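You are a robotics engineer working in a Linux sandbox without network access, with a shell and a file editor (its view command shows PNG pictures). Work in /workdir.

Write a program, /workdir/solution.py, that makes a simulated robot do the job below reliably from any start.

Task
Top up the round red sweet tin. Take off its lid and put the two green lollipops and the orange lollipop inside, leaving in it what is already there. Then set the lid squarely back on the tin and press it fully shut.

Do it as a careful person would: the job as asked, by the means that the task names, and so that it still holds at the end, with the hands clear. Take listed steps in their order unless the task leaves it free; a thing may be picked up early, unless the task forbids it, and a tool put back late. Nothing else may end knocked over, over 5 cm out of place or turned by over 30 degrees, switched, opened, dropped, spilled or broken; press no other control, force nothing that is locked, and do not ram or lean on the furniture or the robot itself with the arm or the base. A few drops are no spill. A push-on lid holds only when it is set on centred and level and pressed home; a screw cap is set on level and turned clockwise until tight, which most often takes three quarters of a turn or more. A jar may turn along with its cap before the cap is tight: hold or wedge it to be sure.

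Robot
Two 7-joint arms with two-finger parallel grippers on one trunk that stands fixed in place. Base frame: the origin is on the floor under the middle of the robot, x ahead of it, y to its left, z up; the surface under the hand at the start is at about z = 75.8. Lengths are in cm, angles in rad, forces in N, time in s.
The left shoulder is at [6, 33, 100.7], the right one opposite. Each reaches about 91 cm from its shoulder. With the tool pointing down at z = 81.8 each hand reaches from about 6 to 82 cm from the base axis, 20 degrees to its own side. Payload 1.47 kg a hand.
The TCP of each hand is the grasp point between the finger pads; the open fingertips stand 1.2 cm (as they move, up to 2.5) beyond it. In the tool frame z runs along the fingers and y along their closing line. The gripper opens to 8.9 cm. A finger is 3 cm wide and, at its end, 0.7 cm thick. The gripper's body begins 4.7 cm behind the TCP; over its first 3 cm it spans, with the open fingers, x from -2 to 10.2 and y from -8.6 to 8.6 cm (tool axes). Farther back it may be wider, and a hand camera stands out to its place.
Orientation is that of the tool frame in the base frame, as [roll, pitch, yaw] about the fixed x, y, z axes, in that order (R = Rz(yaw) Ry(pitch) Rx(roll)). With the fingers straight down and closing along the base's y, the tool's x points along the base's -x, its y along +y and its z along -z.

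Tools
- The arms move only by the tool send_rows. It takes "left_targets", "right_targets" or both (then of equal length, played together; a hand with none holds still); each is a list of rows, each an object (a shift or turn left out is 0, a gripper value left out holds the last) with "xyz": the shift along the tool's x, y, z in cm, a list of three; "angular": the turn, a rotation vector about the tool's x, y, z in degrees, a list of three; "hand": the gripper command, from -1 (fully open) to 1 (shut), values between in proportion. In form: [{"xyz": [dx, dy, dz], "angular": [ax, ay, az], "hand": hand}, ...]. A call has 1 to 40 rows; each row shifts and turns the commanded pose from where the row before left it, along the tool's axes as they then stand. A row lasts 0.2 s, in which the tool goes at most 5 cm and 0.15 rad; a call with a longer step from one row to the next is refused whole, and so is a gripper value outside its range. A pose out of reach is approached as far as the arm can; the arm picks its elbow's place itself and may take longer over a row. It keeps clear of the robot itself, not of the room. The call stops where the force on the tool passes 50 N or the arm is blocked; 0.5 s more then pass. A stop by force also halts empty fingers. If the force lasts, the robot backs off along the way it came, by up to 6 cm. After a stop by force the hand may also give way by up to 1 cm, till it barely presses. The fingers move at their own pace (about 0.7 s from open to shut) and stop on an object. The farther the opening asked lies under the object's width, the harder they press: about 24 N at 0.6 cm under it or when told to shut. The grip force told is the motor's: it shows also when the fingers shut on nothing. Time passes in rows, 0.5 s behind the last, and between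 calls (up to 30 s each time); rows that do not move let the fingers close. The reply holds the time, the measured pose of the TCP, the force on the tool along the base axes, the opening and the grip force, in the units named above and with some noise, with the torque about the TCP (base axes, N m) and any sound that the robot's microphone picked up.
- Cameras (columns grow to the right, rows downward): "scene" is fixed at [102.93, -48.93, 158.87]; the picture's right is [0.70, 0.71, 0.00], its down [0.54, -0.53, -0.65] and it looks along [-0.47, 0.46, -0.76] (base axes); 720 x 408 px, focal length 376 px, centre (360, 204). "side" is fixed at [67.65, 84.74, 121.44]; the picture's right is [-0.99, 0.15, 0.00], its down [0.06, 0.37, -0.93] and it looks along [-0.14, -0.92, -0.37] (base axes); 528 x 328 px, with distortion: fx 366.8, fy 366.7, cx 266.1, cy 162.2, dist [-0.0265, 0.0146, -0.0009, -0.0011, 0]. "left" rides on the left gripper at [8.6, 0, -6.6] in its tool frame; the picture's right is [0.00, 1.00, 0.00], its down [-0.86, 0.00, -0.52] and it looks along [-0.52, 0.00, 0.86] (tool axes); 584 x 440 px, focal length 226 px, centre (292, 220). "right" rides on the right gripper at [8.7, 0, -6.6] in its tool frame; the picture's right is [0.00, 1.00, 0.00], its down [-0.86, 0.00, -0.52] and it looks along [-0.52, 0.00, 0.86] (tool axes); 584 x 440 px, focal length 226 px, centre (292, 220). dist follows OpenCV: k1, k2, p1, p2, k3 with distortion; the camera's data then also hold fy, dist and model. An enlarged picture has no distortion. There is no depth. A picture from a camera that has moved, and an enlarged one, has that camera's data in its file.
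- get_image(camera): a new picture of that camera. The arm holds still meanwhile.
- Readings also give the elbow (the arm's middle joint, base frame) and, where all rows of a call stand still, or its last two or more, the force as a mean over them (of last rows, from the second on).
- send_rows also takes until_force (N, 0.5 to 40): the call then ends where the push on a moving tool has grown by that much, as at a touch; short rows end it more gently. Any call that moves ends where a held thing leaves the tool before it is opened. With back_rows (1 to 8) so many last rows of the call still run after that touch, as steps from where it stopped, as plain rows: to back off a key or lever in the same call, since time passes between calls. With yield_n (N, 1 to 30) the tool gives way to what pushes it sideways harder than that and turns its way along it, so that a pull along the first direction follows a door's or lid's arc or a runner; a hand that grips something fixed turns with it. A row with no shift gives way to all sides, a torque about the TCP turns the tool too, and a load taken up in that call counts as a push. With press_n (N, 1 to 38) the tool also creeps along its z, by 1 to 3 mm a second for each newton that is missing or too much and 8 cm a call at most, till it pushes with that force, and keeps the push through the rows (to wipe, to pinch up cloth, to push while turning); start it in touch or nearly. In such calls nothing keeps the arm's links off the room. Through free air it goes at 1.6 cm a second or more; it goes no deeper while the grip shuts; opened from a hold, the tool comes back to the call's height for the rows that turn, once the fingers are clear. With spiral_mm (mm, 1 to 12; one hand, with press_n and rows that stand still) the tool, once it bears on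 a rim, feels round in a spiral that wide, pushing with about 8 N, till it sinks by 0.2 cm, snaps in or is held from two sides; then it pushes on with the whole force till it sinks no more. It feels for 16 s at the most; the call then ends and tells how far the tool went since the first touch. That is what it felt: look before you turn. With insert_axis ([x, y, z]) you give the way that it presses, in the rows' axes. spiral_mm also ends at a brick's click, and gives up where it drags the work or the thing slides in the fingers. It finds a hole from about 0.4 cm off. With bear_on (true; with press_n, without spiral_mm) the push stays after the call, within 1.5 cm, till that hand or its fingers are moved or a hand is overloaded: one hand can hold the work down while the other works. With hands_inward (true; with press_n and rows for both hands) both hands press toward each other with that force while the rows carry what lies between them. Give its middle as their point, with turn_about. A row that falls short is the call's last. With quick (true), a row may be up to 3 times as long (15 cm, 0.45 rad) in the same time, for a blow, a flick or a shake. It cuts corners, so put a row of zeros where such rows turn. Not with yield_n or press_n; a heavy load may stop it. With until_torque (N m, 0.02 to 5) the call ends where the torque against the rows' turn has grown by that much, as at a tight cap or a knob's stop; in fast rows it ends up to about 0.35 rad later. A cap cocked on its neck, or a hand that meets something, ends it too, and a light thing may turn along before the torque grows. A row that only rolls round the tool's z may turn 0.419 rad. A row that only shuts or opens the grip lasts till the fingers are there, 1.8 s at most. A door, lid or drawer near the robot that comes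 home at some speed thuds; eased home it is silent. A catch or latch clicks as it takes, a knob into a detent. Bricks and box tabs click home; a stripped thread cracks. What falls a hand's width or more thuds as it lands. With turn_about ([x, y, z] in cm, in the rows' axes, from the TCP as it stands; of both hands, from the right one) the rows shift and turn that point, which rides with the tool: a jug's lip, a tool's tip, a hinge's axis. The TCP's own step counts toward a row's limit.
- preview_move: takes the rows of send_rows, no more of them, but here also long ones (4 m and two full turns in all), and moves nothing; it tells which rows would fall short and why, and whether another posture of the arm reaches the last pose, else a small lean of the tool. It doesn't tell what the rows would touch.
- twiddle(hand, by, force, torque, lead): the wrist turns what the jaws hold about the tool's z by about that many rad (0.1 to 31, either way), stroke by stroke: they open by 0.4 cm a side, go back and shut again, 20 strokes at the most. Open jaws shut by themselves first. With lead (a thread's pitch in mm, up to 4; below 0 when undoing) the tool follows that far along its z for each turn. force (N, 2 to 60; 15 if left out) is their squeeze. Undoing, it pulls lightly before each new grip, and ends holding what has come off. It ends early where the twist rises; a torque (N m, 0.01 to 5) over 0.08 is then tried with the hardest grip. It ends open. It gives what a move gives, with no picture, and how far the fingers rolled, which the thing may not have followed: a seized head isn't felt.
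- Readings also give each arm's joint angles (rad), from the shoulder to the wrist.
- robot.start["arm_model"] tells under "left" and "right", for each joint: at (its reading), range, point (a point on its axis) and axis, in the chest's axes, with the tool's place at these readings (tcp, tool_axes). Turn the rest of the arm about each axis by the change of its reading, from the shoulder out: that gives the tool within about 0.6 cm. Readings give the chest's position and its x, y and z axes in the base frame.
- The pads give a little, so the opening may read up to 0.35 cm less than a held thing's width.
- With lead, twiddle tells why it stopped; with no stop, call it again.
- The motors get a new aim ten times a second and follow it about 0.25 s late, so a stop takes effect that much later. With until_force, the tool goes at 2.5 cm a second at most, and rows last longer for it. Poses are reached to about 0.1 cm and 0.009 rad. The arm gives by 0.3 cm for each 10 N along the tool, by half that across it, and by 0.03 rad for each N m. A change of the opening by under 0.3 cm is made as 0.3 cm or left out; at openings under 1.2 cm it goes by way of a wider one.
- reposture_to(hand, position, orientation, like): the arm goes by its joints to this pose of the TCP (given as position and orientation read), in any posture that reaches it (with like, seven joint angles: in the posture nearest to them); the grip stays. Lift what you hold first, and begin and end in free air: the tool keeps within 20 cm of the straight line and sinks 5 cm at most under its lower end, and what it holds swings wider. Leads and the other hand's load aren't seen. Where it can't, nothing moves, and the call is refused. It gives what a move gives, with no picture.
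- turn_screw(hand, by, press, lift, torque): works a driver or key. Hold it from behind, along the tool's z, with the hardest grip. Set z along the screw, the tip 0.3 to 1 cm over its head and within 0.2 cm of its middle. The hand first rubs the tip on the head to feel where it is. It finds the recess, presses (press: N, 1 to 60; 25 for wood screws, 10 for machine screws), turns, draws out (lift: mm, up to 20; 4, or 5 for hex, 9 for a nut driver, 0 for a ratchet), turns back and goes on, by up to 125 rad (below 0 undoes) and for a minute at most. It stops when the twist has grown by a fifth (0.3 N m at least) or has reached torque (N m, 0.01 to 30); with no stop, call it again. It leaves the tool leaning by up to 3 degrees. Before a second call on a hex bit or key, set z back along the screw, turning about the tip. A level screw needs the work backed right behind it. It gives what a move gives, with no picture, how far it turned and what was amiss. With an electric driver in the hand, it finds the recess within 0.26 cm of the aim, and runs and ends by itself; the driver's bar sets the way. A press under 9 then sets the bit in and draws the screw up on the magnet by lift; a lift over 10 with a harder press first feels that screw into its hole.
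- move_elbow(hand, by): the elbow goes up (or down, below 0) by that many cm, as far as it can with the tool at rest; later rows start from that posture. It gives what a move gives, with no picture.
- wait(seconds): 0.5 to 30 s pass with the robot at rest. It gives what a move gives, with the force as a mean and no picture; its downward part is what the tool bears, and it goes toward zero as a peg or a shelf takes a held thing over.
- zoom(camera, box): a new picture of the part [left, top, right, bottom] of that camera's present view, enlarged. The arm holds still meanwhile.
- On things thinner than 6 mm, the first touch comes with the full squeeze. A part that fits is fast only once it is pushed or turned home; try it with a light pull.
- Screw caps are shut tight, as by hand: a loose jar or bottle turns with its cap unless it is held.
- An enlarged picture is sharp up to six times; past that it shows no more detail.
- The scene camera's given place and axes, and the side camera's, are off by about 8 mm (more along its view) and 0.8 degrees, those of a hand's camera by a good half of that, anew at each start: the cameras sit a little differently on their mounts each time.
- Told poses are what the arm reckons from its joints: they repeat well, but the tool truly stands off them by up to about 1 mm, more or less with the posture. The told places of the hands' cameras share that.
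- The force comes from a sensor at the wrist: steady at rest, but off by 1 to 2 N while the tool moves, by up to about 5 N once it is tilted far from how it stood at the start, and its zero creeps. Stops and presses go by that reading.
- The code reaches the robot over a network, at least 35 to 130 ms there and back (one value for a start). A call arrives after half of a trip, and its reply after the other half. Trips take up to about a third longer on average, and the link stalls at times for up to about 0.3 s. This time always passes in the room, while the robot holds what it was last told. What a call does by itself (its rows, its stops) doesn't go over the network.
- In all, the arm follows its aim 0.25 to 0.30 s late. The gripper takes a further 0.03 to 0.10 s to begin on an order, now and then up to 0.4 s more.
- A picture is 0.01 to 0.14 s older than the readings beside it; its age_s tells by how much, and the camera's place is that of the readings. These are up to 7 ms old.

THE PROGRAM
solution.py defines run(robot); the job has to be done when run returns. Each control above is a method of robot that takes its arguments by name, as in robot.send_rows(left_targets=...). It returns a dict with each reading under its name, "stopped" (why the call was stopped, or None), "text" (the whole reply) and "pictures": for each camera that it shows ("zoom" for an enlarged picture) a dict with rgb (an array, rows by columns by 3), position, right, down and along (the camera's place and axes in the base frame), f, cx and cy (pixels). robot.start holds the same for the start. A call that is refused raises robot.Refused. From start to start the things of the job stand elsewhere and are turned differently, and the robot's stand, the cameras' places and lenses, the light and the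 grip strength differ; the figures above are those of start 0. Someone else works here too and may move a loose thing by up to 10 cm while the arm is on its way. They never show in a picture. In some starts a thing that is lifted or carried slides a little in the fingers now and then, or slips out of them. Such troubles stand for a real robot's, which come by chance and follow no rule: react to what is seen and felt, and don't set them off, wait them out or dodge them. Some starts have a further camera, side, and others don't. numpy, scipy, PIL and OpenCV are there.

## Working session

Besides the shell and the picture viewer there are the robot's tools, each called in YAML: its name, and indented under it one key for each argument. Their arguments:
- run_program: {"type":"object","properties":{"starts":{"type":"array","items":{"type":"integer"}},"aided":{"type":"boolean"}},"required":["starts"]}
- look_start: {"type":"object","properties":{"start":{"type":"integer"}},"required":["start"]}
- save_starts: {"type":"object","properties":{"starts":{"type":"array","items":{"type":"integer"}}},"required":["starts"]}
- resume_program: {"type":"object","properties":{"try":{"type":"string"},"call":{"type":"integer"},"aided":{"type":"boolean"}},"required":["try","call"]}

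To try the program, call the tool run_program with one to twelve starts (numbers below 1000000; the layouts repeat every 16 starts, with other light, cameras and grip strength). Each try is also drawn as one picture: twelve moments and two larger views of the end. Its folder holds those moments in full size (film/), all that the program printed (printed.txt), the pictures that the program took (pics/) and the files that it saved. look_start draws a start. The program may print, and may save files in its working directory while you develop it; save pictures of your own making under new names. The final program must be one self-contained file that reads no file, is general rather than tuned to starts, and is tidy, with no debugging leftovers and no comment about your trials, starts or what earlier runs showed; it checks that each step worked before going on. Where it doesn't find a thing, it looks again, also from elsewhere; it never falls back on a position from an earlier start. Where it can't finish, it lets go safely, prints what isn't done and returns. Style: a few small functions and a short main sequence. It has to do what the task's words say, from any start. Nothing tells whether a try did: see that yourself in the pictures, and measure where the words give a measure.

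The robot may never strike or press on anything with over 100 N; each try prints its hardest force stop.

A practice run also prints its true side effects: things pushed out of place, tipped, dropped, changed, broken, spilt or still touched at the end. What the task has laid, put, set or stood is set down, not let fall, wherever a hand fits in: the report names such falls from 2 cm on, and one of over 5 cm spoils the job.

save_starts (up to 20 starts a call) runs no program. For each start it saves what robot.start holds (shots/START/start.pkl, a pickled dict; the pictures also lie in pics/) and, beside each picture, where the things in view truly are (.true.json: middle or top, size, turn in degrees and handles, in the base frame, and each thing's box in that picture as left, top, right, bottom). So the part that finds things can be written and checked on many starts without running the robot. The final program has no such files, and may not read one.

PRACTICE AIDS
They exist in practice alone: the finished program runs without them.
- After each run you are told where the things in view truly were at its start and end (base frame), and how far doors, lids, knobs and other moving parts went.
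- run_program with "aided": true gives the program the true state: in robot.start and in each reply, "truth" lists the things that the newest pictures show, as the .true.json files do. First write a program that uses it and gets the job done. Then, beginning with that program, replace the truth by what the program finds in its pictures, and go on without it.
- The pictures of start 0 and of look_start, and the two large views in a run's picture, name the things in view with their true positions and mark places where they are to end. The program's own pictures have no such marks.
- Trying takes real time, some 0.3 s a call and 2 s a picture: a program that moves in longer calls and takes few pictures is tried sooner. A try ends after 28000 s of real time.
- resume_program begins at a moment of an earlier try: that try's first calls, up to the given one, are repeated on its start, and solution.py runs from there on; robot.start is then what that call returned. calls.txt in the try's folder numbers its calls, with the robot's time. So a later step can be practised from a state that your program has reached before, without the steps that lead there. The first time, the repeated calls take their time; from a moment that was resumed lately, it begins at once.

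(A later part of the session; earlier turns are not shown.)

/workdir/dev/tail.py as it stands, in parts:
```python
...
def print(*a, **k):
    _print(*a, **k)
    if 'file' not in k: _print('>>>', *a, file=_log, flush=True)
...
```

```bash
cd /workdir; cat runs/011_start0/log.txt | cut -c1-190
```

```text
1 unfold r [42.01, -34.07, 106.04] Fz 0.0 w 8.89  
2 unfold l [41.99, 34.07, 106.01] Fz -0.1 w 8.89  
3 travel<sweep r [45.87, -21.95, 99.97] Fz 0.4 w 8.89  
4 pic right sweep<survey
5 travel<sweep r [64.11, -23.88, 104.98] Fz 0.5 w 8.89  
6 pic right sweep<survey
7 travel<sweep r [53.9, -20.03, 99.89] Fz -0.1 w 8.89  
8 pic right sweep<survey
9 travel<park r [42.02, -33.98, 106.06] Fz -0.1 w 8.89  
   = mount_error [-0.15, 0.06, -0.68, -0.01, 0.0, -0.0]
10 travel<sweep l [45.97, 21.88, 100.0] Fz -0.4 w 8.89  
11 pic left sweep<survey
12 travel<sweep l [64.03, 24.15, 105.04] Fz 0.0 w 8.89  
13 pic left sweep<survey
14 travel<sweep l [54.02, 19.97, 100.03] Fz 0.0 w 8.89  
15 pic left sweep<survey
16 travel<park l [41.99, 34.03, 105.88] Fz 0.3 w 8.89  
   = mount_error [0.25, -0.13, -0.48, -0.0, 0.0, -0.0]
17 pic scene 
18 travel<look_down_on r [57.57, -7.42, 94.4] Fz 0.2 w 8.89  
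19 pic right look_down_on<look_for_lid
   = fit_outline ([63.09, -5.08, 82.48, 0.04, 0.06], 0.86)
   = find_lid ([63.09, -5.08, 82.48], [0.04, 0.06, 0.0])
   = find_knob [62.99, -5.03, 86.38]
   = patches ([62.2, 30.4, 76.4], [79.4, 23.6, 76.4], [79.0, 17.6, 76.4], [61.8, 24.4, 76.4])
   = patches ([71.8, -31.6, 76.4])
   = lid_spot [53.59, -21.54, 76.0]
20 travel<lift_lid r [63.02, -5.08, 91.54] Fz 0.0 w 8.89  
21 grip<lift_lid r [63.01, -5.07, 91.55] Fz 0.0 w 4.52  
22 pic right lift_lid<set_lid_aside
   = fit_outline ([62.89, -5.12, 82.53, 0.0, -0.01], 0.74)
   = find_lid ([62.89, -5.12, 82.53], [0.0, -0.01, 0.0])
23 lower<lift_lid r [62.97, -5.01, 88.47] Fz -0.2 w 4.52  
24 lower<lift_lid r [62.98, -4.98, 87.59] Fz 0.6 w 4.52 TOUCH 
25 lift_lid<set_lid_aside r [62.98, -5.13, 87.9] Fz 0.0 w 4.52  
26 grip<lift_lid r [62.97, -5.06, 87.83] Fz 0.1 w 2.13  ['heard: pop']
27 lift_lid<set_lid_aside r [63.0, -5.07, 90.39] Fz -1.2 w 2.13  
28 lift_lid<set_lid_aside r [62.97, -5.08, 90.89] Fz -1.3 w 2.13  
29 set_lid_aside<open_tin r [53.48, -21.56, 90.93] Fz -1.5 w 2.13  
30 pic right held_lid<set_lid_aside
   = fit_outline ([53.4, -21.66, 85.6, 0.0, -0.01], 0.89)
   = find_lid ([53.4, -21.66, 85.6], [0.0, -0.01, 0.0])
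31 lower<set_lid_aside r [53.6, -21.58, 82.39] Fz -1.1 w 2.13  
32 lower<set_lid_aside r [53.53, -21.45, 81.27] Fz -0.4 w 2.13 TOUCH 
33 let_go<set_lid_aside r [53.53, -21.44, 81.27] Fz -0.3 w 2.13 TOUCH 
34 grip<let_go r [53.53, -21.44, 81.26] Fz 0.1 w 3.33  
35 travel<let_go r [53.47, -21.52, 91.58] Fz 0.1 w 3.33  
36 travel<let_go r [53.55, -21.41, 91.44] Fz -0.1 w 3.33  
37 travel<look_down_on r [47.68, -22.92, 94.53] Fz 0.3 w 3.33  
38 pic right look_down_on<look_for_lid
   = fit_outline ([53.52, -21.43, 75.8, -0.06, -0.02], 0.88)
   = find_lid ([53.52, -21.43, 75.8], [-0.06, -0.02, 0.0])
   = find_knob [53.57, -21.48, 79.7]
39 travel<look_down_on r [57.77, -7.66, 93.39] Fz 0.4 w 3.33  
40 pic right look_down_on<look_into_tin
   = fit_outline ([63.0, -5.02, 84.0, 0.0, -0.0], 0.77)
   = find_rim [63.0, -5.02, 84.0]
   = find_pile [64.5, -4.82, 80.0]
   = patches ([62.2, 30.4, 76.4], [79.4, 23.6, 76.4], [79.0, 17.6, 76.4], [61.8, 24.4, 76.4])
41 travel<park r [41.91, -34.05, 105.9] Fz -0.2 w 3.33  
42 grip<look_for_lollipop l [42.01, 34.03, 105.89] Fz 0.1 w 8.89  
43 travel<look_down_on l [56.15, 30.7, 92.58] Fz 0.4 w 8.89  
44 pic left look_down_on<look_for_lollipop
   = find_lollipop ([62.1, 30.9, 76.4], 2.93)
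45 travel<pick_up l [62.18, 30.88, 88.39] Fz 0.4 w 8.89  
46 grip<pick_up l [62.15, 30.87, 88.44] Fz 0.5 w 7.41  
47 pic left pick_up<put_in
   = find_lollipop ([62.2, 30.9, 76.4], 2.93)
48 lower<pick_up l [62.21, 30.86, 78.95] Fz 0.2 w 7.41  
49 lower<pick_up l [62.1, 30.95, 77.8] Fz 0.7 w 7.41 TOUCH 
50 pick_up<put_in l [62.14, 30.86, 78.24] Fz 0.2 w 7.41  
51 grip<pick_up l [62.15, 30.89, 78.26] Fz -0.2 w 5.64  
52 pick_up<put_in l [62.03, 30.87, 87.34] Fz -0.3 w 5.59  
53 pic left lay_in_tin<put_in
   = find_lollipop ([62.22, 31.07, 85.58], 2.93)
54 lay_in_tin<put_in l [64.56, -5.1, 87.2] Fz 0.4 w 5.59  
55 pic left lay_in_tin<put_in
   = fit_outline ([62.91, -4.94, 83.73, 0.0, 0.0], 0.78)
   = find_rim [62.91, -4.94, 84.0]
   = find_lollipop ([64.56, -4.9, 85.44], -2.98)
56 lower<lay_in_tin l [64.64, -5.08, 86.64] Fz 0.2 w 5.59  
57 lower<lay_in_tin l [64.66, -5.11, 82.56] Fz 2.2 w 5.59 TOUCH 
58 grip<lay_in_tin l [64.62, -5.07, 82.44] Fz 0.3 w 6.6  
59 lay_in_tin<put_in l [64.56, -5.07, 88.54] Fz 0.2 w 6.6  
   = lay_in_tin 80.80
60 travel<look_down_on l [64.6, -5.08, 91.46] Fz 0.0 w 6.6  
61 travel<look_down_on l [57.94, -1.57, 93.58] Fz -0.2 w 6.6  
62 pic left look_down_on<look_into_tin
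   = fit_outline ([63.0, -4.91, 83.88, -0.0, -0.0], 0.76)
   = find_rim [63.0, -4.91, 84.0]
   = find_lollipop ([64.5, -5.01, 80.8], -2.98)
   = patches ([62.2, 30.4, 76.4], [79.4, 23.6, 76.4], [79.0, 17.6, 76.4], [61.8, 24.4, 76.4])
63 grip<look_for_lollipop l [57.94, -1.6, 93.55] Fz -0.6 w 8.89  
64 travel<look_down_on l [56.2, 30.65, 92.46] Fz -0.4 w 8.89  
65 pic left look_down_on<look_for_lollipop
   = find_lollipop None
66 grip<look_for_lollipop l [56.21, 30.62, 92.48] Fz 0.1 w 8.89  
67 travel<look_down_on l [73.44, 24.48, 92.51] Fz 0.6 w 8.89  
68 pic left look_down_on<look_for_lollipop
   = find_lollipop ([79.7, 23.9, 76.4], 2.67)
69 travel<pick_up l [79.41, 23.96, 88.69] Fz 1.1 w 8.89  
70 grip<pick_up l [79.36, 24.06, 88.48] Fz -0.2 w 7.41  
71 pic left pick_up<put_in
   = find_lollipop ([79.7, 23.9, 76.4], 2.67)
72 lower<pick_up l [79.42, 24.01, 79.22] Fz 0.5 w 7.41  
73 lower<pick_up l [79.5, 23.97, 78.01] Fz 0.6 w 7.41 TOUCH 
74 pick_up<put_in l [79.37, 24.07, 78.51] Fz 0.3 w 7.41  
75 grip<pick_up l [79.37, 24.07, 78.52] Fz 0.4 w 5.59  
76 pick_up<put_in l [79.34, 24.12, 87.48] Fz 0.0 w 5.59  
77 pic left lay_in_tin<put_in
   = find_lollipop ([79.76, 23.76, 85.5], 2.72)
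78 lay_in_tin<put_in l [64.1, -4.54, 87.48] Fz -0.1 w 5.59  
79 pic left lay_in_tin<put_in
   = fit_outline ([62.94, -4.97, 83.74, 0.0, -0.0], 0.78)
   = find_rim [62.94, -4.97, 84.0]
   = find_lollipop ([64.17, -4.62, 85.5], -1.41)
80 lay_in_tin<put_in l [64.86, -4.6, 87.46] Fz -0.2 w 5.59  
81 pic left lay_in_tin<put_in
   = fit_outline ([63.04, -4.9, 83.75, 0.0, -0.0], 0.66)
   = find_rim [63.04, -4.9, 84.0]
   = find_lollipop ([64.56, -5.07, 85.48], 1.73)
82 lay_in_tin<put_in l [64.39, -4.35, 87.53] Fz 0.2 w 5.59  
83 pic left lay_in_tin<put_in
   = fit_outline ([62.92, -4.95, 83.74, 0.0, 0.0], 0.74)
   = find_rim [62.92, -4.95, 84.0]
   = find_lollipop ([64.86, -4.66, 85.55], -2.93)
84 lower<lay_in_tin l [64.31, -4.37, 86.88] Fz -0.2 w 5.59  
85 lower<lay_in_tin l [64.49, -4.45, 83.97] Fz 1.7 w 5.59 TOUCH 
86 grip<lay_in_tin l [64.45, -4.4, 83.94] Fz 0.0 w 6.6  
87 lay_in_tin<put_in l [64.4, -4.39, 88.48] Fz -0.2 w 6.6  
   = lay_in_tin 81.99
88 travel<look_down_on l [64.5, -4.44, 91.54] Fz 0.0 w 6.6  
89 travel<look_down_on l [57.92, -1.59, 93.5] Fz -0.3 w 6.6  
90 pic left look_down_on<look_into_tin
   = fit_outline ([63.01, -4.91, 83.88, -0.0, -0.0], 0.83)
   = find_rim [63.01, -4.91, 84.0]
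   = find_lollipop ([64.71, -4.81, 81.99], -3.04)
   = patches ([71.8, -31.6, 76.4])
91 travel<park l [41.85, 33.96, 106.0] Fz 0.5 w 6.6  
92 grip<look_for_lollipop r [41.94, -34.04, 105.9] Fz -0.2 w 8.89  
93 travel<look_down_on r [65.85, -31.7, 92.62] Fz 0.5 w 8.89  
94 pic right look_down_on<look_for_lollipop
   = find_lollipop ([71.9, -31.4, 76.4], -0.37)
95 travel<pick_up r [71.85, -31.41, 88.48] Fz -0.3 w 8.89  
96 grip<pick_up r [71.87, -31.42, 88.5] Fz -0.2 w 7.36  
97 pic right pick_up<put_in
   = find_lollipop ([71.9, -31.4, 76.4], -0.37)
98 lower<pick_up r [71.9, -31.41, 78.97] Fz 0.1 w 7.36  
99 lower<pick_up r [71.87, -31.39, 77.79] Fz 0.2 w 7.36 TOUCH 
100 pick_up<put_in r [71.88, -31.41, 78.3] Fz -0.2 w 7.36  
101 grip<pick_up r [71.9, -31.41, 78.33] Fz -0.1 w 5.59  
102 pick_up<put_in r [71.87, -31.38, 87.27] Fz -0.2 w 5.59  
103 pic right lay_in_tin<put_in
   = find_lollipop ([72.08, -31.38, 85.51], -0.42)
104 lay_in_tin<put_in r [65.27, -5.54, 87.31] Fz -0.6 w 5.59  
105 pic right lay_in_tin<put_in
   = fit_outline ([63.06, -5.11, 83.93, -0.0, -0.0], 0.74)
   = find_rim [63.06, -5.11, 84.0]
   = find_lollipop ([65.16, -5.54, 85.55], 2.78)
106 lower<lay_in_tin r [65.31, -5.55, 86.63] Fz -0.1 w 5.59  
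107 lower<lay_in_tin r [65.28, -5.5, 84.19] Fz 1.3 w 5.59 TOUCH 
108 grip<lay_in_tin r [65.2, -5.57, 84.2] Fz -0.2 w 6.6  
109 lay_in_tin<put_in r [65.2, -5.56, 88.44] Fz -0.3 w 6.6  
   = lay_in_tin 82.43
110 travel<look_down_on r [65.26, -5.53, 91.55] Fz -0.1 w 6.6  
111 travel<look_down_on r [57.69, -7.85, 93.49] Fz -0.4 w 6.6  
112 pic right look_down_on<look_into_tin
   = fit_outline ([63.01, -5.02, 83.99, -0.0, 0.0], 0.83)
   = find_rim [63.01, -5.02, 84.0]
   = find_lollipop ([65.31, -5.52, 82.43], 2.78)
113 travel<look_down_on r [47.62, -22.81, 94.39] Fz 0.0 w 6.6  
114 pic right look_down_on<look_for_lid
   = fit_outline ([53.47, -21.43, 75.82, -0.05, -0.04], 0.90)
   = find_lid ([53.47, -21.43, 75.82], [-0.05, -0.04, 0.0])
   = find_knob [53.52, -21.48, 79.72]
115 travel<look_down_on r [57.75, -7.61, 93.44] Fz 0.2 w 6.6  
116 pic right look_down_on<look_into_tin
   = fit_outline ([63.04, -5.03, 83.99, -0.0, 0.0], 0.83)
   = find_rim [63.04, -5.03, 84.0]
117 travel<look_down_on r [47.64, -22.99, 94.43] Fz 0.1 w 6.6  
118 pic right look_down_on<look_for_lid
   = fit_outline ([53.49, -21.45, 75.82, -0.04, -0.06], 0.84)
   = find_lid ([53.49, -21.45, 75.82], [-0.04, -0.06, 0.0])
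   = find_knob [53.54, -21.5, 79.72]
119 travel<lift_lid r [53.58, -21.51, 91.49] Fz 0.0 w 6.6  
120 grip<lift_lid r [53.54, -21.52, 91.44] Fz -0.3 w 4.47  
121 pic right lift_lid<close_tin
   = fit_outline ([53.39, -21.49, 75.89, -0.01, 0.0], 0.94)
   = find_lid ([53.39, -21.49, 75.89], [-0.01, 0.0, 0.0])
122 lower<lift_lid r [53.53, -21.46, 81.81] Fz 0.0 w 4.47  
123 lower<lift_lid r [53.52, -21.48, 80.97] Fz -0.1 w 4.47 TOUCH 
124 lift_lid<close_tin r [53.52, -21.49, 81.27] Fz -0.2 w 4.47  
125 grip<lift_lid r [53.59, -21.51, 81.27] Fz -0.1 w 2.13  
126 lift_lid<close_tin r [53.56, -21.47, 83.79] Fz -1.1 w 2.13  
127 lift_lid<close_tin r [53.58, -21.44, 90.99] Fz -1.5 w 2.13  
128 pic right held_lid<bring_lid_over
   = fit_outline ([53.43, -21.58, 85.7, 0.0, -0.01], 0.86)
   = find_lid ([53.43, -21.58, 85.7], [0.0, -0.01, 0.0])
129 bring_lid_over<close_tin r [63.22, -4.94, 90.45] Fz -1.3 w 2.13  
130 pic right held_lid<bring_lid_over
   = fit_outline ([63.09, -5.03, 85.22, -0.0, -0.02], 0.80)
   = find_lid ([63.09, -5.03, 85.22], [-0.0, -0.02, 0.0])
131 lower<close_tin r [63.16, -4.93, 89.8] Fz -0.8 w 2.13  
132 lower<close_tin r [63.12, -4.96, 88.03] Fz -0.9 w 2.13 TOUCH 
133 grip<press_lid_home r [63.2, -4.87, 88.05] Fz -0.2 w 3.33  
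134 press_lid_home<close_tin r [63.19, -4.83, 87.69] Fz 15.4 w 3.35  ['heard: snap']
135 press_lid_home<close_tin r [63.25, -4.82, 87.72] Fz 21.2 w 3.07  
136 travel<look_down_on r [63.26, -4.98, 88.8] Fz -0.1 w 3.35 stopped in row 2 (right hand): the held thing left the tool; the commanded pose is now the measured one 
137 travel<look_down_on r [57.7, -7.66, 94.54] Fz 0.2 w 3.35  
138 pic right look_down_on<look_for_lid
   = fit_outline ([63.12, -5.06, 82.48, 0.0, 0.02], 0.86)
   = find_lid ([63.12, -5.06, 82.48], [0.0, 0.02, 0.0])
   = find_knob [63.07, -5.06, 86.38]
139 travel<park r [42.0, -33.93, 105.91] Fz -0.5 w 3.35  
>>> Done: the lollipops are in and the lid is shut.
```

View /workdir/runs/011_start0/film.png

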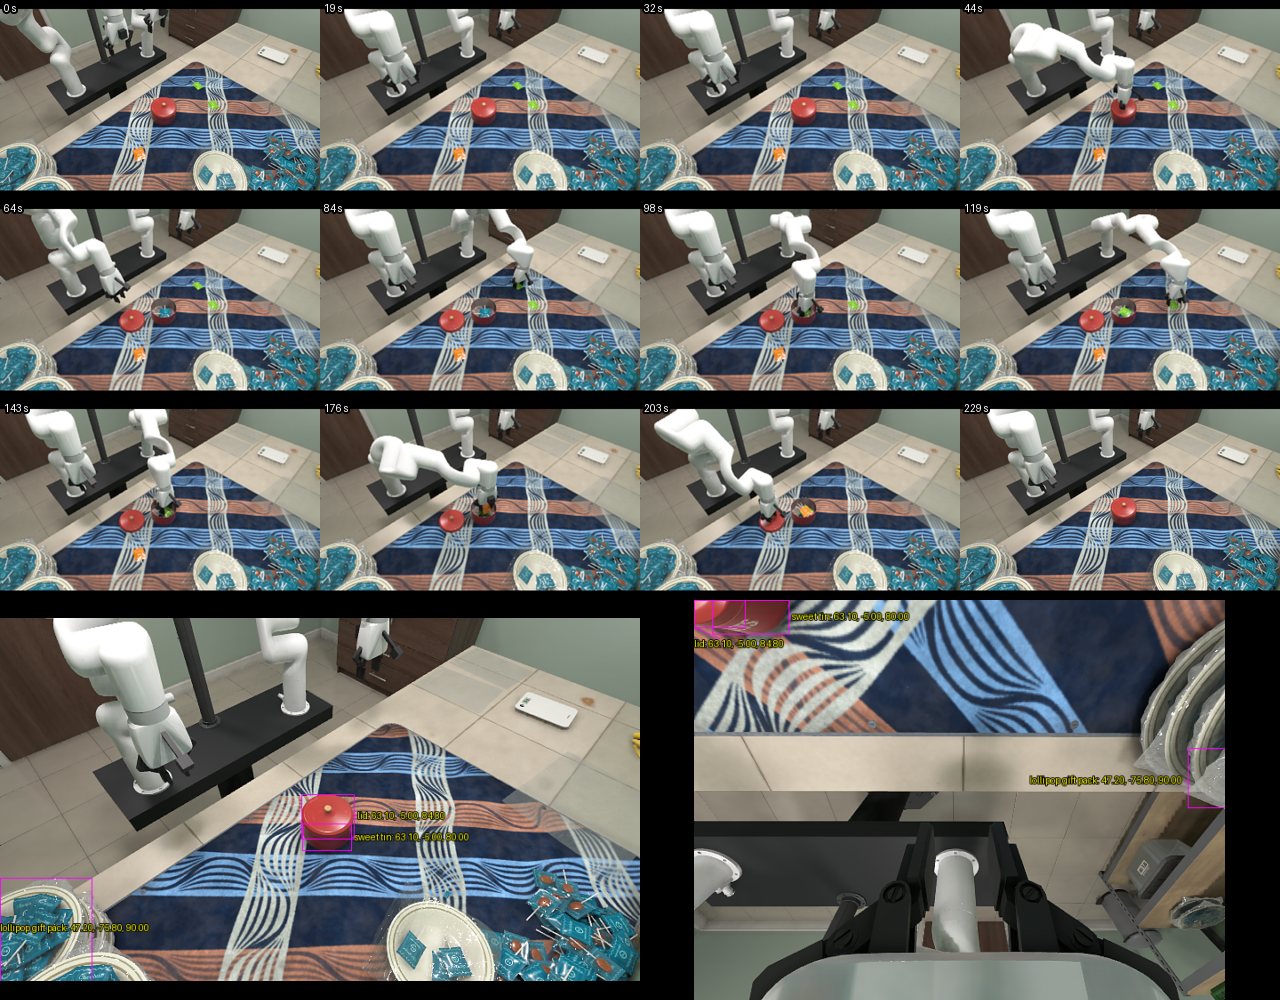

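run_program:
  starts: [17,18,19,21,22,23,24,25,26,27,28,29]

```text
start 17: the program ran to its end; ended at 237 s after 139 calls; force stops 0; side effects: none; picture: runs/012_start17/film.png
truly, at the start (base frame, cm): sweet tin middle [63.0, 0.0, 80.0], turned -90.0 degrees; lollipop middle [58.6, 31.8, 76.4], turned -87.0 degrees; lollipop middle [73.3, 36.7, 76.4], turned 9.0 degrees; lollipop middle [53.5, -37.4, 76.4], turned -31.0 degrees; lid middle [63.0, 0.0, 84.8], turned -90.0 degrees
truly, at the end (base frame, cm): sweet tin middle [63.1, 0.0, 80.0], turned -90.0 degrees; lollipop middle [63.0, 0.0, 80.8], turned -170.0 degrees; lollipop middle [63.2, 0.0, 81.6], turned -173.0 degrees; lollipop middle [63.1, 0.1, 82.4], turned 173.0 degrees; lollipop gift pack middle [47.2, -70.8, 90.0], turned -5.0 degrees; lollipop gift pack middle [47.2, -70.5, 86.0], turned 180.0 degrees; lollipop gift pack middle [47.2, -70.1, 82.0], turned -10.0 degrees
Done: the lollipops are in and the lid is shut.

start 18: the program ran to its end; ended at 942 s after 669 calls; force stops 0; side effects: none; picture: runs/012_start18/film.png
truly, at the start (base frame, cm): sweet tin middle [53.0, -10.0, 80.0], turned -90.0 degrees; lollipop middle [43.4, 27.4, 76.4], turned -122.0 degrees; lollipop middle [77.6, 9.2, 76.4], turned -118.0 degrees; lollipop middle [53.6, -45.1, 76.4], turned -106.0 degrees; lid middle [53.0, -10.0, 84.8], turned -90.0 degrees
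truly, at the end (base frame, cm): sweet tin middle [53.1, -10.1, 80.0], turned -90.0 degrees; lollipop middle [43.4, 27.4, 76.4], turned -122.0 degrees; lollipop middle [79.1, 8.4, 76.4], turned -118.0 degrees; lollipop middle [53.1, -10.1, 80.8], turned -177.0 degrees; lid middle [53.1, -10.1, 84.9], turned -90.0 degrees; lollipop middle [53.3, -8.8, 80.0], turned 140.0 degrees; lollipop middle [53.4, -11.5, 79.2], turned -135.0 degrees
Setback: the lollipop would not slide
Setback: the lollipop would not slide
Setback: the lollipop would not slide
Setback: the lollipop would not slide
Setback: the lollipop would not slide
Setback: the lollipop would not slide
Setback: the lollipop would not slide
Setback: the lollipop would not slide
Setback: the lollipop would not slide
Setback: the lollipop would not slide
Setback: the lollipop would not slide
Setback: the lollipop would not slide
Not done: a green lollipop is not in the tin; a green lollipop is not in the tin

start 19: the program ran to its end; ended at 908 s after 667 calls; force stops 0; side effects: none; picture: runs/012_start19/film.png
truly, at the start (base frame, cm): sweet tin middle [68.0, 5.0, 80.0], turned -90.0 degrees; lollipop middle [50.8, 42.4, 76.4], turned -64.0 degrees; lollipop middle [77.0, 26.4, 76.4], turned -90.0 degrees; lollipop middle [61.9, -19.6, 76.4], turned 147.0 degrees; lid middle [68.0, 5.0, 84.8], turned -90.0 degrees
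truly, at the end (base frame, cm): sweet tin middle [68.0, 5.0, 80.0], turned -90.0 degrees; lollipop middle [50.8, 42.4, 76.4], turned -64.0 degrees; lollipop middle [78.7, 26.2, 76.4], turned -90.0 degrees; lollipop middle [67.8, 4.7, 80.8], turned -176.0 degrees; lollipop gift pack middle [52.2, -65.8, 90.0], turned -5.0 degrees; lollipop gift pack middle [52.2, -65.5, 86.0], turned 180.0 degrees; lollipop gift pack middle [52.2, -65.1, 82.0], turned -10.0 degrees; lollipop gift pack middle [52.2, -65.0, 78.0], turned 180.0 degrees; lid middle [68.1, 5.0, 84.9], turned -90.0 degrees
Setback: the lollipop would not slide
Setback: the lollipop would not slide
Setback: the lollipop would not slide
Setback: the lollipop would not slide
Setback: the lollipop would not slide
Setback: the lollipop would not slide
Setback: the lollipop would not slide
Setback: the lollipop would not slide
Setback: the lollipop would not slide
Setback: the lollipop would not slide
Setback: the lollipop would not slide
Setback: the lollipop would not slide
Not done: a green lollipop is not in the tin; a green lollipop is not in the tin

start 21: the program ran to its end; ended at 224 s after 135 calls; force stops 0; side effects: none; picture: runs/012_start21/film.png
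truly, at the start (base frame, cm): sweet tin middle [58.0, 0.0, 80.0], turned -90.0 degrees; lollipop middle [45.8, 6.6, 76.4], turned -85.0 degrees; lollipop middle [68.8, 21.6, 76.4], turned -93.0 degrees; lollipop middle [63.5, -32.7, 76.4], turned -20.0 degrees; lid middle [58.0, 0.0, 84.8], turned -90.0 degrees
truly, at the end (base frame, cm): sweet tin middle [58.0, 0.0, 80.0], turned -90.0 degrees; lollipop middle [57.5, 0.2, 81.6], turned -178.0 degrees; lollipop middle [58.2, -0.2, 80.8], turned -177.0 degrees; lollipop middle [58.0, 0.1, 82.4], turned 169.0 degrees; lollipop gift pack middle [42.2, -70.8, 90.0], turned -5.0 degrees; lollipop gift pack middle [42.2, -70.5, 86.0], turned 180.0 degrees; lollipop gift pack middle [69.2, -66.0, 98.0], turned 10.0 degrees; lollipop gift pack middle [42.2, -70.1, 82.0], turned -10.0 degrees; lid middle [58.1, 0.0, 84.9], turned -90.0 degrees; lollipop gift pack middle [69.2, -66.5, 94.0], turned 178.0 degrees
Done: the lollipops are in and the lid is shut.

start 22: the program ran to its end; ended at 231 s after 135 calls; force stops 0; side effects: none; picture: runs/012_start22/film.png
truly, at the start (base frame, cm): sweet tin middle [53.0, 10.0, 80.0], turned -90.0 degrees; lollipop middle [35.4, 21.3, 76.4], turned 97.0 degrees; lollipop middle [80.7, 32.8, 76.4], turned -45.0 degrees; lollipop middle [54.5, -24.2, 76.4], turned 6.0 degrees; lid middle [53.0, 10.0, 84.8], turned -90.0 degrees
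truly, at the end (base frame, cm): sweet tin middle [53.0, 10.0, 80.0], turned -90.0 degrees; lollipop middle [52.6, 10.2, 80.8], turned -174.0 degrees; lollipop middle [53.0, 9.8, 81.6], turned -156.0 degrees; lollipop middle [52.8, 10.0, 82.4], turned -174.0 degrees; lollipop gift pack middle [37.2, -60.8, 90.0], turned -5.0 degrees; lollipop gift pack middle [64.2, -56.0, 98.0], turned 10.0 degrees; lollipop gift pack middle [37.2, -60.5, 86.0], turned -180.0 degrees; lollipop gift pack middle [64.2, -56.5, 94.0], turned 178.0 degrees; lid middle [53.0, 10.0, 84.9], turned -90.0 degrees; lollipop gift pack middle [37.2, -60.1, 82.0], turned -10.0 degrees; lollipop gift pack middle [64.2, -57.4, 90.0], turned 5.0 degrees; lollipop gift pack middle [64.2, -57.7, 86.0], turned -170.0 degrees; lollipop gift pack middle [37.2, -60.0, 78.0], turned 180.0 degrees; lollipop gift pack middle [63.4, -57.8, 82.0], turned 170.0 degrees; lollipop gift pack middle [62.8, -58.9, 78.0], turned 180.0 degrees
Done: the lollipops are in and the lid is shut.

start 23: the program ran to its end; ended at 230 s after 142 calls; force stops 0; side effects: none; picture: runs/012_start23/film.png
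truly, at the start (base frame, cm): sweet tin middle [58.0, 5.0, 80.0], turned -90.0 degrees; lollipop middle [41.5, 15.4, 76.4], turned -176.0 degrees; lollipop middle [71.3, 28.1, 76.4], turned 156.0 degrees; lollipop middle [47.1, -23.4, 76.4], turned -48.0 degrees; lid middle [58.0, 5.0, 84.8], turned -90.0 degrees
truly, at the end (base frame, cm): sweet tin middle [58.0, 4.9, 80.0], turned -90.0 degrees; lollipop middle [57.6, 4.9, 80.8], turned -173.0 degrees; lollipop middle [57.9, 5.0, 81.6], turned -173.0 degrees; lollipop middle [57.6, 5.0, 82.4], turned -173.0 degrees; lollipop gift pack middle [42.2, -65.8, 90.0], turned -5.0 degrees; lollipop gift pack middle [42.2, -65.5, 86.0], turned -180.0 degrees; lollipop gift pack middle [42.2, -65.1, 82.0], turned -10.0 degrees; lollipop gift pack middle [69.2, -61.0, 98.0], turned 10.0 degrees; lid middle [58.1, 4.9, 84.9], turned -94.0 degrees; lollipop gift pack middle [69.2, -61.5, 94.0], turned 178.0 degrees; lollipop gift pack middle [42.2, -65.0, 78.0], turned 180.0 degrees; lollipop gift pack middle [69.2, -62.4, 90.0], turned 5.0 degrees; lollipop gift pack middle [69.2, -62.7, 86.0], turned -170.0 degrees
Done: the lollipops are in and the lid is shut.

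start 24: the program ran to its end; ended at 236 s after 137 calls; force stops 0; side effects: none; picture: runs/012_start24/film.png
truly, at the start (base frame, cm): sweet tin middle [63.0, -5.0, 80.0], turned -90.0 degrees; lollipop middle [57.9, 29.2, 76.4], turned -21.0 degrees; lollipop middle [81.3, 29.0, 76.4], turned 20.0 degrees; lollipop middle [57.8, -32.4, 76.4], turned 66.0 degrees; lid middle [63.0, -5.0, 84.8], turned -90.0 degrees
truly, at the end (base frame, cm): sweet tin middle [63.0, -5.0, 80.0], turned -90.0 degrees; lollipop middle [63.1, -4.9, 80.8], turned -177.0 degrees; lollipop middle [62.9, -4.6, 81.6], turned -130.0 degrees; lollipop middle [64.0, -5.7, 82.3], turned 169.0 degrees; lid middle [63.1, -5.0, 84.9], turned -90.0 degrees; lollipop gift pack middle [47.2, -75.8, 90.0], turned -5.0 degrees
Done: the lollipops are in and the lid is shut.

start 25: the program ran to its end; ended at 255 s after 158 calls; force stops 0; side effects: none; picture: runs/012_start25/film.png
truly, at the start (base frame, cm): sweet tin middle [58.0, 5.0, 80.0], turned -90.0 degrees; lollipop middle [49.6, 28.0, 76.4], turned -178.0 degrees; lollipop middle [65.6, 35.1, 76.4], turned 2.0 degrees; lollipop middle [49.6, -34.5, 76.4], turned 74.0 degrees; lid middle [58.0, 5.0, 84.8], turned -90.0 degrees
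truly, at the end (base frame, cm): sweet tin middle [58.1, 5.0, 80.0], turned -90.0 degrees; lollipop middle [57.8, 4.7, 80.8], turned -172.0 degrees; lollipop middle [58.1, 4.9, 81.6], turned -172.0 degrees; lollipop middle [58.1, 5.0, 82.4], turned 173.0 degrees; lollipop gift pack middle [42.2, -65.8, 90.0], turned -5.0 degrees; lollipop gift pack middle [42.2, -65.5, 86.0], turned -180.0 degrees; lollipop gift pack middle [69.2, -61.0, 98.0], turned 10.0 degrees; lollipop gift pack middle [42.2, -65.1, 82.0], turned -10.0 degrees; lid middle [58.1, 5.0, 84.8], turned -90.0 degrees; lollipop gift pack middle [69.2, -61.5, 94.0], turned 178.0 degrees; lollipop gift pack middle [42.2, -65.0, 78.0], turned 180.0 degrees; lollipop gift pack middle [69.2, -62.4, 90.0], turned 5.0 degrees; lollipop gift pack middle [69.2, -62.7, 86.0], turned -170.0 degrees
Setback: the fingers did not get down beside the lollipop
Done: the lollipops are in and the lid is shut.

start 26: the program ran to its end; ended at 260 s after 154 calls; force stops 0; side effects: none; picture: runs/012_start26/film.png
truly, at the start (base frame, cm): sweet tin middle [63.0, -5.0, 80.0], turned -90.0 degrees; lollipop middle [63.9, 11.8, 76.4], turned 30.0 degrees; lollipop middle [79.4, 23.7, 76.4], turned -166.0 degrees; lollipop middle [49.1, -4.7, 76.4], turned -62.0 degrees; lid middle [63.0, -5.0, 84.8], turned -90.0 degrees
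truly, at the end (base frame, cm): sweet tin middle [63.1, -5.0, 80.0], turned -90.0 degrees; lollipop middle [62.9, -5.1, 80.8], turned -177.0 degrees; lollipop middle [62.9, -4.9, 81.6], turned -179.0 degrees; lollipop middle [63.1, -5.0, 82.4], turned 171.0 degrees; lid middle [63.1, -5.0, 84.8], turned -90.0 degrees; lollipop gift pack middle [47.2, -75.8, 90.0], turned -5.0 degrees
Setback: the lollipop is not in the hand
Done: the lollipops are in and the lid is shut.

start 27: the program ran to its end; ended at 344 s after 206 calls; force stops 0; side effects: none; picture: runs/012_start27/film.png
truly, at the start (base frame, cm): sweet tin middle [63.0, 0.0, 80.0], turned -90.0 degrees; lollipop middle [48.2, 2.5, 76.4], turned 52.0 degrees; lollipop middle [66.6, 34.4, 76.4], turned 149.0 degrees; lollipop middle [59.4, -38.1, 76.4], turned 33.0 degrees; lid middle [63.0, 0.0, 84.8], turned -90.0 degrees
truly, at the end (base frame, cm): sweet tin middle [63.1, 0.1, 80.0], turned -90.0 degrees; lollipop middle [62.8, 0.0, 80.8], turned -176.0 degrees; lollipop middle [63.1, 0.2, 81.6], turned 180.0 degrees; lollipop middle [63.3, 0.4, 82.4], turned 169.0 degrees; lollipop gift pack middle [47.2, -70.8, 90.0], turned -5.0 degrees; lollipop gift pack middle [47.2, -70.5, 86.0], turned 180.0 degrees; lollipop gift pack middle [47.2, -70.1, 82.0], turned -10.0 degrees
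Setback: the lollipop was missed
Setback: the lid did not slip over the rim
Done: the lollipops are in and the lid is shut.

start 28: the program ran to its end; ended at 223 s after 137 calls; force stops 0; side effects: none; picture: runs/012_start28/film.png
truly, at the start (base frame, cm): sweet tin middle [58.0, 0.0, 80.0], turned -90.0 degrees; lollipop middle [58.3, 15.0, 76.4], turned -35.0 degrees; lollipop middle [70.8, 37.4, 76.4], turned 168.0 degrees; lollipop middle [45.0, -34.8, 76.4], turned -27.0 degrees; lid middle [58.0, 0.0, 84.8], turned -90.0 degrees
truly, at the end (base frame, cm): sweet tin middle [58.1, 0.0, 80.0], turned -90.0 degrees; lollipop middle [57.9, 0.0, 80.8], turned -176.0 degrees; lollipop middle [57.8, -0.5, 81.6], turned -174.0 degrees; lollipop middle [58.0, -0.2, 82.4], turned 169.0 degrees; lollipop gift pack middle [42.2, -70.8, 90.0], turned -5.0 degrees; lollipop gift pack middle [42.2, -70.5, 86.0], turned -180.0 degrees; lollipop gift pack middle [69.2, -66.0, 98.0], turned 10.0 degrees; lollipop gift pack middle [42.2, -70.1, 82.0], turned -10.0 degrees; lid middle [58.1, 0.0, 84.8], turned -90.0 degrees; lollipop gift pack middle [69.2, -66.5, 94.0], turned 178.0 degrees
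Done: the lollipops are in and the lid is shut.

start 29: the program ran to its end; ended at 634 s after 457 calls; force stops 0; side effects: none; picture: runs/012_start29/film.png
truly, at the start (base frame, cm): sweet tin middle [63.0, -5.0, 80.0], turned -90.0 degrees; lollipop middle [75.5, 29.3, 76.4], turned 42.0 degrees; lollipop middle [80.5, 15.4, 76.4], turned 108.0 degrees; lollipop middle [48.4, -38.6, 76.4], turned 45.0 degrees; lid middle [63.0, -5.0, 84.8], turned -90.0 degrees
truly, at the end (base frame, cm): sweet tin middle [63.0, -5.0, 80.0], turned -90.0 degrees; lollipop middle [62.6, -5.1, 80.8], turned -173.0 degrees; lollipop middle [80.5, 16.7, 76.4], turned 107.0 degrees; lollipop middle [62.8, -4.9, 81.6], turned -177.0 degrees; lid middle [63.0, -5.0, 84.8], turned -90.0 degrees; lollipop gift pack middle [47.2, -75.8, 90.0], turned -5.0 degrees
Setback: the lollipop would not slide
Setback: the lollipop would not slide
Setback: the lollipop would not slide
Setback: the lollipop would not slide
Setback: the lollipop would not slide
Setback: the lollipop would not slide
Setback: the lollipop would not slide
Not done: a green lollipop is not in the tin
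```

```bash
cd /workdir; for s in 18 19 29; do echo "== $s"; grep -n -m1 "slide_to_free" runs/012_start$s/log.txt; n=$(grep -n -m1 "slide_to_free" runs/012_start$s/log.txt | cut -d: -f1); sed -n "$((n-3)),$((n+22))p" runs/012_start$s/log.txt | cut -c1-220; done
```

```text
== 18
65:45 grip<slide_to_free_place l [72.89, 12.53, 92.49] Fz 0.1 w 0.0  
43 travel<look_down_on l [72.94, 12.6, 92.6] Fz 0.6 w 8.88  
44 pic left look_down_on<look_for_lollipop
   = find_lollipop ([78.7, 11.1, 76.4], -2.04)
45 grip<slide_to_free_place l [72.89, 12.53, 92.49] Fz 0.1 w 0.0  
46 travel<slide_to_free_place l [77.89, 11.44, 88.53] Fz 0.0 w 0.0  
47 lower<slide_to_free_place l [77.9, 11.23, 80.54] Fz 0.5 w 0.0  
48 lower<slide_to_free_place l [77.9, 11.31, 79.6] Fz 0.2 w 0.0 TOUCH 
49 slide_to_free_place<put_in l [71.39, 13.25, 78.82] Fz 3.8 w 0.0  
50 slide_to_free_place<put_in l [71.25, 13.39, 88.2] Fz 0.1 w 0.0  
   = slide_to_free_place [72.0, 13.12, 76.4]
   = patches ([78.6, 10.8, 76.4], [44.2, 29.2, 76.4])
51 grip<look_for_lollipop l [71.24, 13.42, 88.15] Fz 0.0 w 8.88  
52 travel<look_down_on l [71.26, 13.39, 91.5] Fz 0.0 w 8.88  
53 travel<look_down_on l [66.18, 14.82, 92.5] Fz -0.6 w 8.88  
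54 pic left look_down_on<look_for_lollipop
   = find_lollipop ([78.8, 11.22, 76.4], -2.04)
55 grip<look_for_lollipop l [66.22, 14.83, 92.48] Fz -0.4 w 8.88  
56 travel<look_down_on l [73.12, 12.91, 92.42] Fz -0.2 w 8.88  
57 pic left look_down_on<look_for_lollipop
   = find_lollipop ([78.8, 11.12, 76.4], -2.04)
58 grip<slide_to_free_place l [73.1, 12.91, 92.47] Fz -0.2 w 0.0  
59 travel<slide_to_free_place l [78.04, 11.35, 88.66] Fz 0.8 w 0.0  
60 lower<slide_to_free_place l [77.87, 11.37, 80.45] Fz 0.1 w 0.0  
61 lower<slide_to_free_place l [78.0, 11.35, 79.58] Fz 0.6 w 0.0 TOUCH 
62 slide_to_free_place<put_in l [71.54, 13.19, 78.83] Fz 4.6 w 0.0  
63 slide_to_free_place<put_in l [71.36, 13.31, 87.97] Fz -0.1 w 0.0  
== 19
64:44 grip<slide_to_free_place l [71.09, 28.72, 92.43] Fz -0.1 w 0.0  
42 travel<look_down_on l [71.12, 28.76, 92.43] Fz -0.3 w 8.83  
43 pic left look_down_on<look_for_lollipop
   = find_lollipop ([77.1, 28.4, 76.4], -1.57)
44 grip<slide_to_free_place l [71.09, 28.72, 92.43] Fz -0.1 w 0.0  
45 travel<slide_to_free_place l [76.27, 28.51, 88.44] Fz -0.4 w 0.0  
46 lower<slide_to_free_place l [76.26, 28.47, 80.69] Fz -0.3 w 0.0  
47 lower<slide_to_free_place l [76.25, 28.47, 79.59] Fz 0.3 w 0.0 TOUCH 
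48 slide_to_free_place<put_in l [72.44, 28.73, 78.84] Fz 3.4 w 0.0  
49 slide_to_free_place<put_in l [72.25, 28.77, 88.02] Fz -0.6 w 0.0  
   = slide_to_free_place [73.11, 28.66, 76.4]
   = patches ([77.0, 28.4, 76.4], [50.2, 42.8, 76.4], [52.6, 37.2, 76.4], [77.4, 22.4, 76.4])
50 grip<look_for_lollipop l [72.29, 28.7, 88.08] Fz -0.5 w 8.9  
51 travel<look_down_on l [72.26, 28.72, 91.49] Fz -0.6 w 8.9  
52 travel<look_down_on l [67.11, 29.07, 92.5] Fz -0.1 w 8.9  
53 pic left look_down_on<look_for_lollipop
   = find_lollipop ([77.11, 28.46, 76.4], -1.57)
54 grip<look_for_lollipop l [67.11, 29.07, 92.45] Fz -0.3 w 8.9  
55 travel<look_down_on l [71.1, 28.79, 92.47] Fz -0.1 w 8.9  
56 pic left look_down_on<look_for_lollipop
   = find_lollipop ([77.11, 28.36, 76.4], -1.57)
57 grip<slide_to_free_place l [71.09, 28.81, 92.47] Fz -0.4 w 0.0  
58 travel<slide_to_free_place l [76.29, 28.48, 88.46] Fz -0.8 w 0.0  
59 lower<slide_to_free_place l [76.31, 28.51, 80.67] Fz -0.5 w 0.0  
60 lower<slide_to_free_place l [76.33, 28.4, 79.61] Fz 0.1 w 0.0 TOUCH 
61 slide_to_free_place<put_in l [72.61, 28.61, 78.83] Fz 4.2 w 0.0  
62 slide_to_free_place<put_in l [72.32, 28.69, 88.04] Fz -0.1 w 0.0  
== 29
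67:47 grip<slide_to_free_place l [75.22, 15.47, 92.41] Fz -0.5 w 0.0  
45 travel<look_down_on l [75.19, 15.48, 92.54] Fz 0.3 w 8.88  
46 pic left look_down_on<look_for_lollipop
   = find_lollipop ([81.0, 13.5, 76.4], 1.88)
47 grip<slide_to_free_place l [75.22, 15.47, 92.41] Fz -0.5 w 0.0  
48 travel<slide_to_free_place l [80.12, 13.71, 88.64] Fz -0.2 w 0.0  
49 lower<slide_to_free_place l [80.24, 13.69, 80.42] Fz -0.2 w 0.0  
50 lower<slide_to_free_place l [80.24, 13.71, 79.56] Fz 0.7 w 0.0 TOUCH 
51 slide_to_free_place<put_in l [76.51, 14.67, 78.8] Fz 2.4 w 0.0  
52 slide_to_free_place<put_in l [76.38, 14.66, 88.26] Fz 0.1 w 0.0  
   = slide_to_free_place [77.13, 14.51, 76.4]
   = patches ([81.0, 14.0, 76.4], [73.8, 28.0, 76.4], [77.0, 33.2, 76.4], [81.4, 20.0, 76.4])
53 grip<look_for_lollipop l [76.41, 14.69, 88.19] Fz 0.1 w 8.88  
54 travel<look_down_on l [76.39, 14.7, 91.52] Fz -0.1 w 8.88  
55 travel<look_down_on l [71.22, 15.96, 92.51] Fz -0.3 w 8.88  
56 pic left look_down_on<look_for_lollipop
   = find_lollipop ([80.83, 13.61, 76.4], 1.88)
57 grip<look_for_lollipop l [71.27, 15.96, 92.45] Fz -0.2 w 8.88  
58 travel<look_down_on l [75.0, 15.18, 92.55] Fz 0.1 w 8.88  
59 pic left look_down_on<look_for_lollipop
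   = find_lollipop ([80.83, 13.61, 76.4], 1.88)
60 grip<slide_to_free_place l [74.97, 15.17, 92.53] Fz -0.2 w 0.0  
61 travel<slide_to_free_place l [80.11, 13.79, 88.68] Fz 0.8 w 0.0  
62 lower<slide_to_free_place l [79.96, 13.83, 80.46] Fz 0.2 w 0.0  
63 lower<slide_to_free_place l [80.09, 13.79, 79.57] Fz 0.8 w 0.0 TOUCH 
64 slide_to_free_place<put_in l [76.28, 14.77, 78.78] Fz 3.0 w 0.0  
65 slide_to_free_place<put_in l [76.26, 14.8, 88.21] Fz 0.6 w 0.0  
```

```bash
cd /workdir; grep -l press_n dev/e*.py; grep -n -B12 -A10 "press_n=4" dev/e*.py | cut -c1-200 | head -70; cat runs/007_start2/printed.txt | cut -c1-200 | head -40; python3 -c "
import json,glob
f=sorted(glob.glob('shots/2/pics/*scene*.true.json'))[0]
for t in json.load(open(f)) if isinstance(json.load(open(f)),list) else json.load(open(f)).values(): print(t)
" | cut -c1-400 | head
```

```text
dev/e5.py
dev/e6.py
    [77.6, 9.2, 76.4] -118.0 0
go [79.1  11.   87.61] | [79.19, 11.1, 87.88] F [-0.2, -0.1, 0.3] w 0.0   
go [79.1  11.   80.61] | [79.04, 10.89, 80.36] F [-0.2, 0.1, 0.3] w 0.0   
go [79.1  11.   78.61] | [79.12, 10.97, 79.51] F [-0.2, 0.0, 0.2] w 0.0  stopped in row 8 (left hand): the force on the tool changed  
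top expected [79.09606455 11.00308503 79.60688372]
go [76.25 11.83 79.45] | [76.22, 11.8, 79.5] F [0.8, -0.4, 1.8] w 0.0   
go [76.22 11.8  87.5 ] | [76.24, 11.87, 87.45] F [-0.1, -0.2, 0.0] w 0.0   
    [75.6, 9.8, 76.4] -118.0 0
go [77.1  11.6  87.61] | [77.04, 11.57, 87.57] F [-0.1, -0.1, 0.1] w 0.0   
go [77.1  11.6  80.61] | [77.1, 11.7, 80.6] F [-0.1, -0.1, 0.0] w 0.0   
go [77.1  11.6  78.61] | [77.15, 11.6, 79.52] F [0.0, 0.2, 0.5] w 0.0  stopped in row 8 (left hand): the force on the tool changed  
top expected [77.09606117 11.60307383 79.60688372]
dragpress | [73.99, 12.56, 79.5] F [3.1, -1.1, 7.1] w 0.0   
go [73.99 12.56 87.5 ] | [73.69, 12.73, 86.73] F [-0.2, 0.2, -0.3] w 0.0   
    [72.7, 10.7, 76.4] -118.0 0
go [74.2  12.5  87.61] | [74.25, 12.45, 87.61] F [0.3, -0.4, -0.1] w 0.0   
go [74.2  12.5  80.61] | [74.18, 12.55, 80.65] F [0.0, 0.0, -0.5] w 0.0   
go [74.2  12.5  78.61] | [74.2, 12.46, 79.51] F [-0.3, 0.1, 0.3] w 0.0  stopped in row 9 (left hand): the force on the tool changed  
top expected [74.19611252 12.50324457 79.60688372]
go [71.33 13.32 79.3 ] | [71.35, 13.32, 79.54] F [1.2, -0.8, 2.7] w 0.0   
go [71.35 13.32 87.54] | [71.36, 13.35, 87.32] F [0.2, 0.0, 0.0] w 0.0   
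    [70.2, 11.5, 76.4] -117.0 0
    [70.2, 11.5, 76.4] -117.0 0
go [71.2  13.47 86.64] | [71.15, 13.54, 86.59] F [-0.4, 0.3, -0.1] w 7.41   
go [71.2  13.47 79.64] | [71.18, 13.41, 79.69] F [0.0, -0.2, -0.2] w 7.41   
go [71.2  13.47 76.64] | [71.28, 13.37, 78.06] F [-0.4, 0.0, 0.9] w 7.41  stopped in row 11 (left hand): the force on the tool changed 
go [71.2  13.47 78.64] | [71.08, 13.58, 78.54] F [-0.4, -0.1, -0.2] w 7.41   
grip 0.00 | [71.13, 13.52, 78.72] F [-0.4, 0.3, 2.4] w 5.61   
go [71.2  13.47 88.64] | [71.23, 13.48, 88.48] F [-0.5, -0.1, -0.1] w 5.61   
    [70.3, 11.4, 86.2] -117.0 1
go [66.2  13.47 88.64] | [66.23, 13.35, 88.75] F [-0.4, -0.1, -0.2] w 5.61   
    [65.3, 11.3, 86.4] -116.0 1
go [66.2  13.47 79.64] | [66.14, 13.58, 79.66] F [-0.3, -0.3, -0.3] w 5.61   
go [66.2  13.47 77.64] | [66.22, 13.46, 78.72] F [-0.4, -0.1, 0.3] w 5.61  stopped in row 8 (left hand): the force on the tool changed  
grip 6.60 | [66.22, 13.46, 78.71] F [-0.5, -0.2, 0.0] w 6.6   
go [66.2  13.47 88.64] | [66.16, 13.55, 88.6] F [0.3, -0.2, -0.5] w 6.6   
    [65.3, 11.4, 76.4] -117.0 0
go [66.29 13.35 86.64] | [66.24, 13.34, 86.58] F [-0.2, 0.0, -0.1] w 7.41   
go [66.29 13.35 79.64] | [66.37, 13.32, 79.73] F [-0.2, 0.0, 0.2] w 7.41   
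go [66.29 13.35 76.64] | [66.27, 13.45, 78.07] F [0.0, 0.1, 0.5] w 7.41  stopped in row 11 (left hand): the force on the tool changed 
0.0
[{'name': 'sweet tin', 'centre': [53.0, -10.0, 80.0], 'size': [14.6, 14.6, 8.0], 'yaw': -90.0, 'tilt': 0, 'foot_top_z': [76.0, 84.0], 'box': [320, 228, 385, 261]}, {'name': 'lollipop', 'centre': [43.4, 27.4, 76.4], 'size': [10.7, 5.6, 0.8], 'yaw': -122.0, 'tilt': 0, 'foot_top_z': [76.0, 76.8], 'box': [492, 199, 538, 229]}, {'name': 'lollipop', 'centre': [77.6, 9.2, 76.4], 'size': [10.7, 5.6, 0.8],
```

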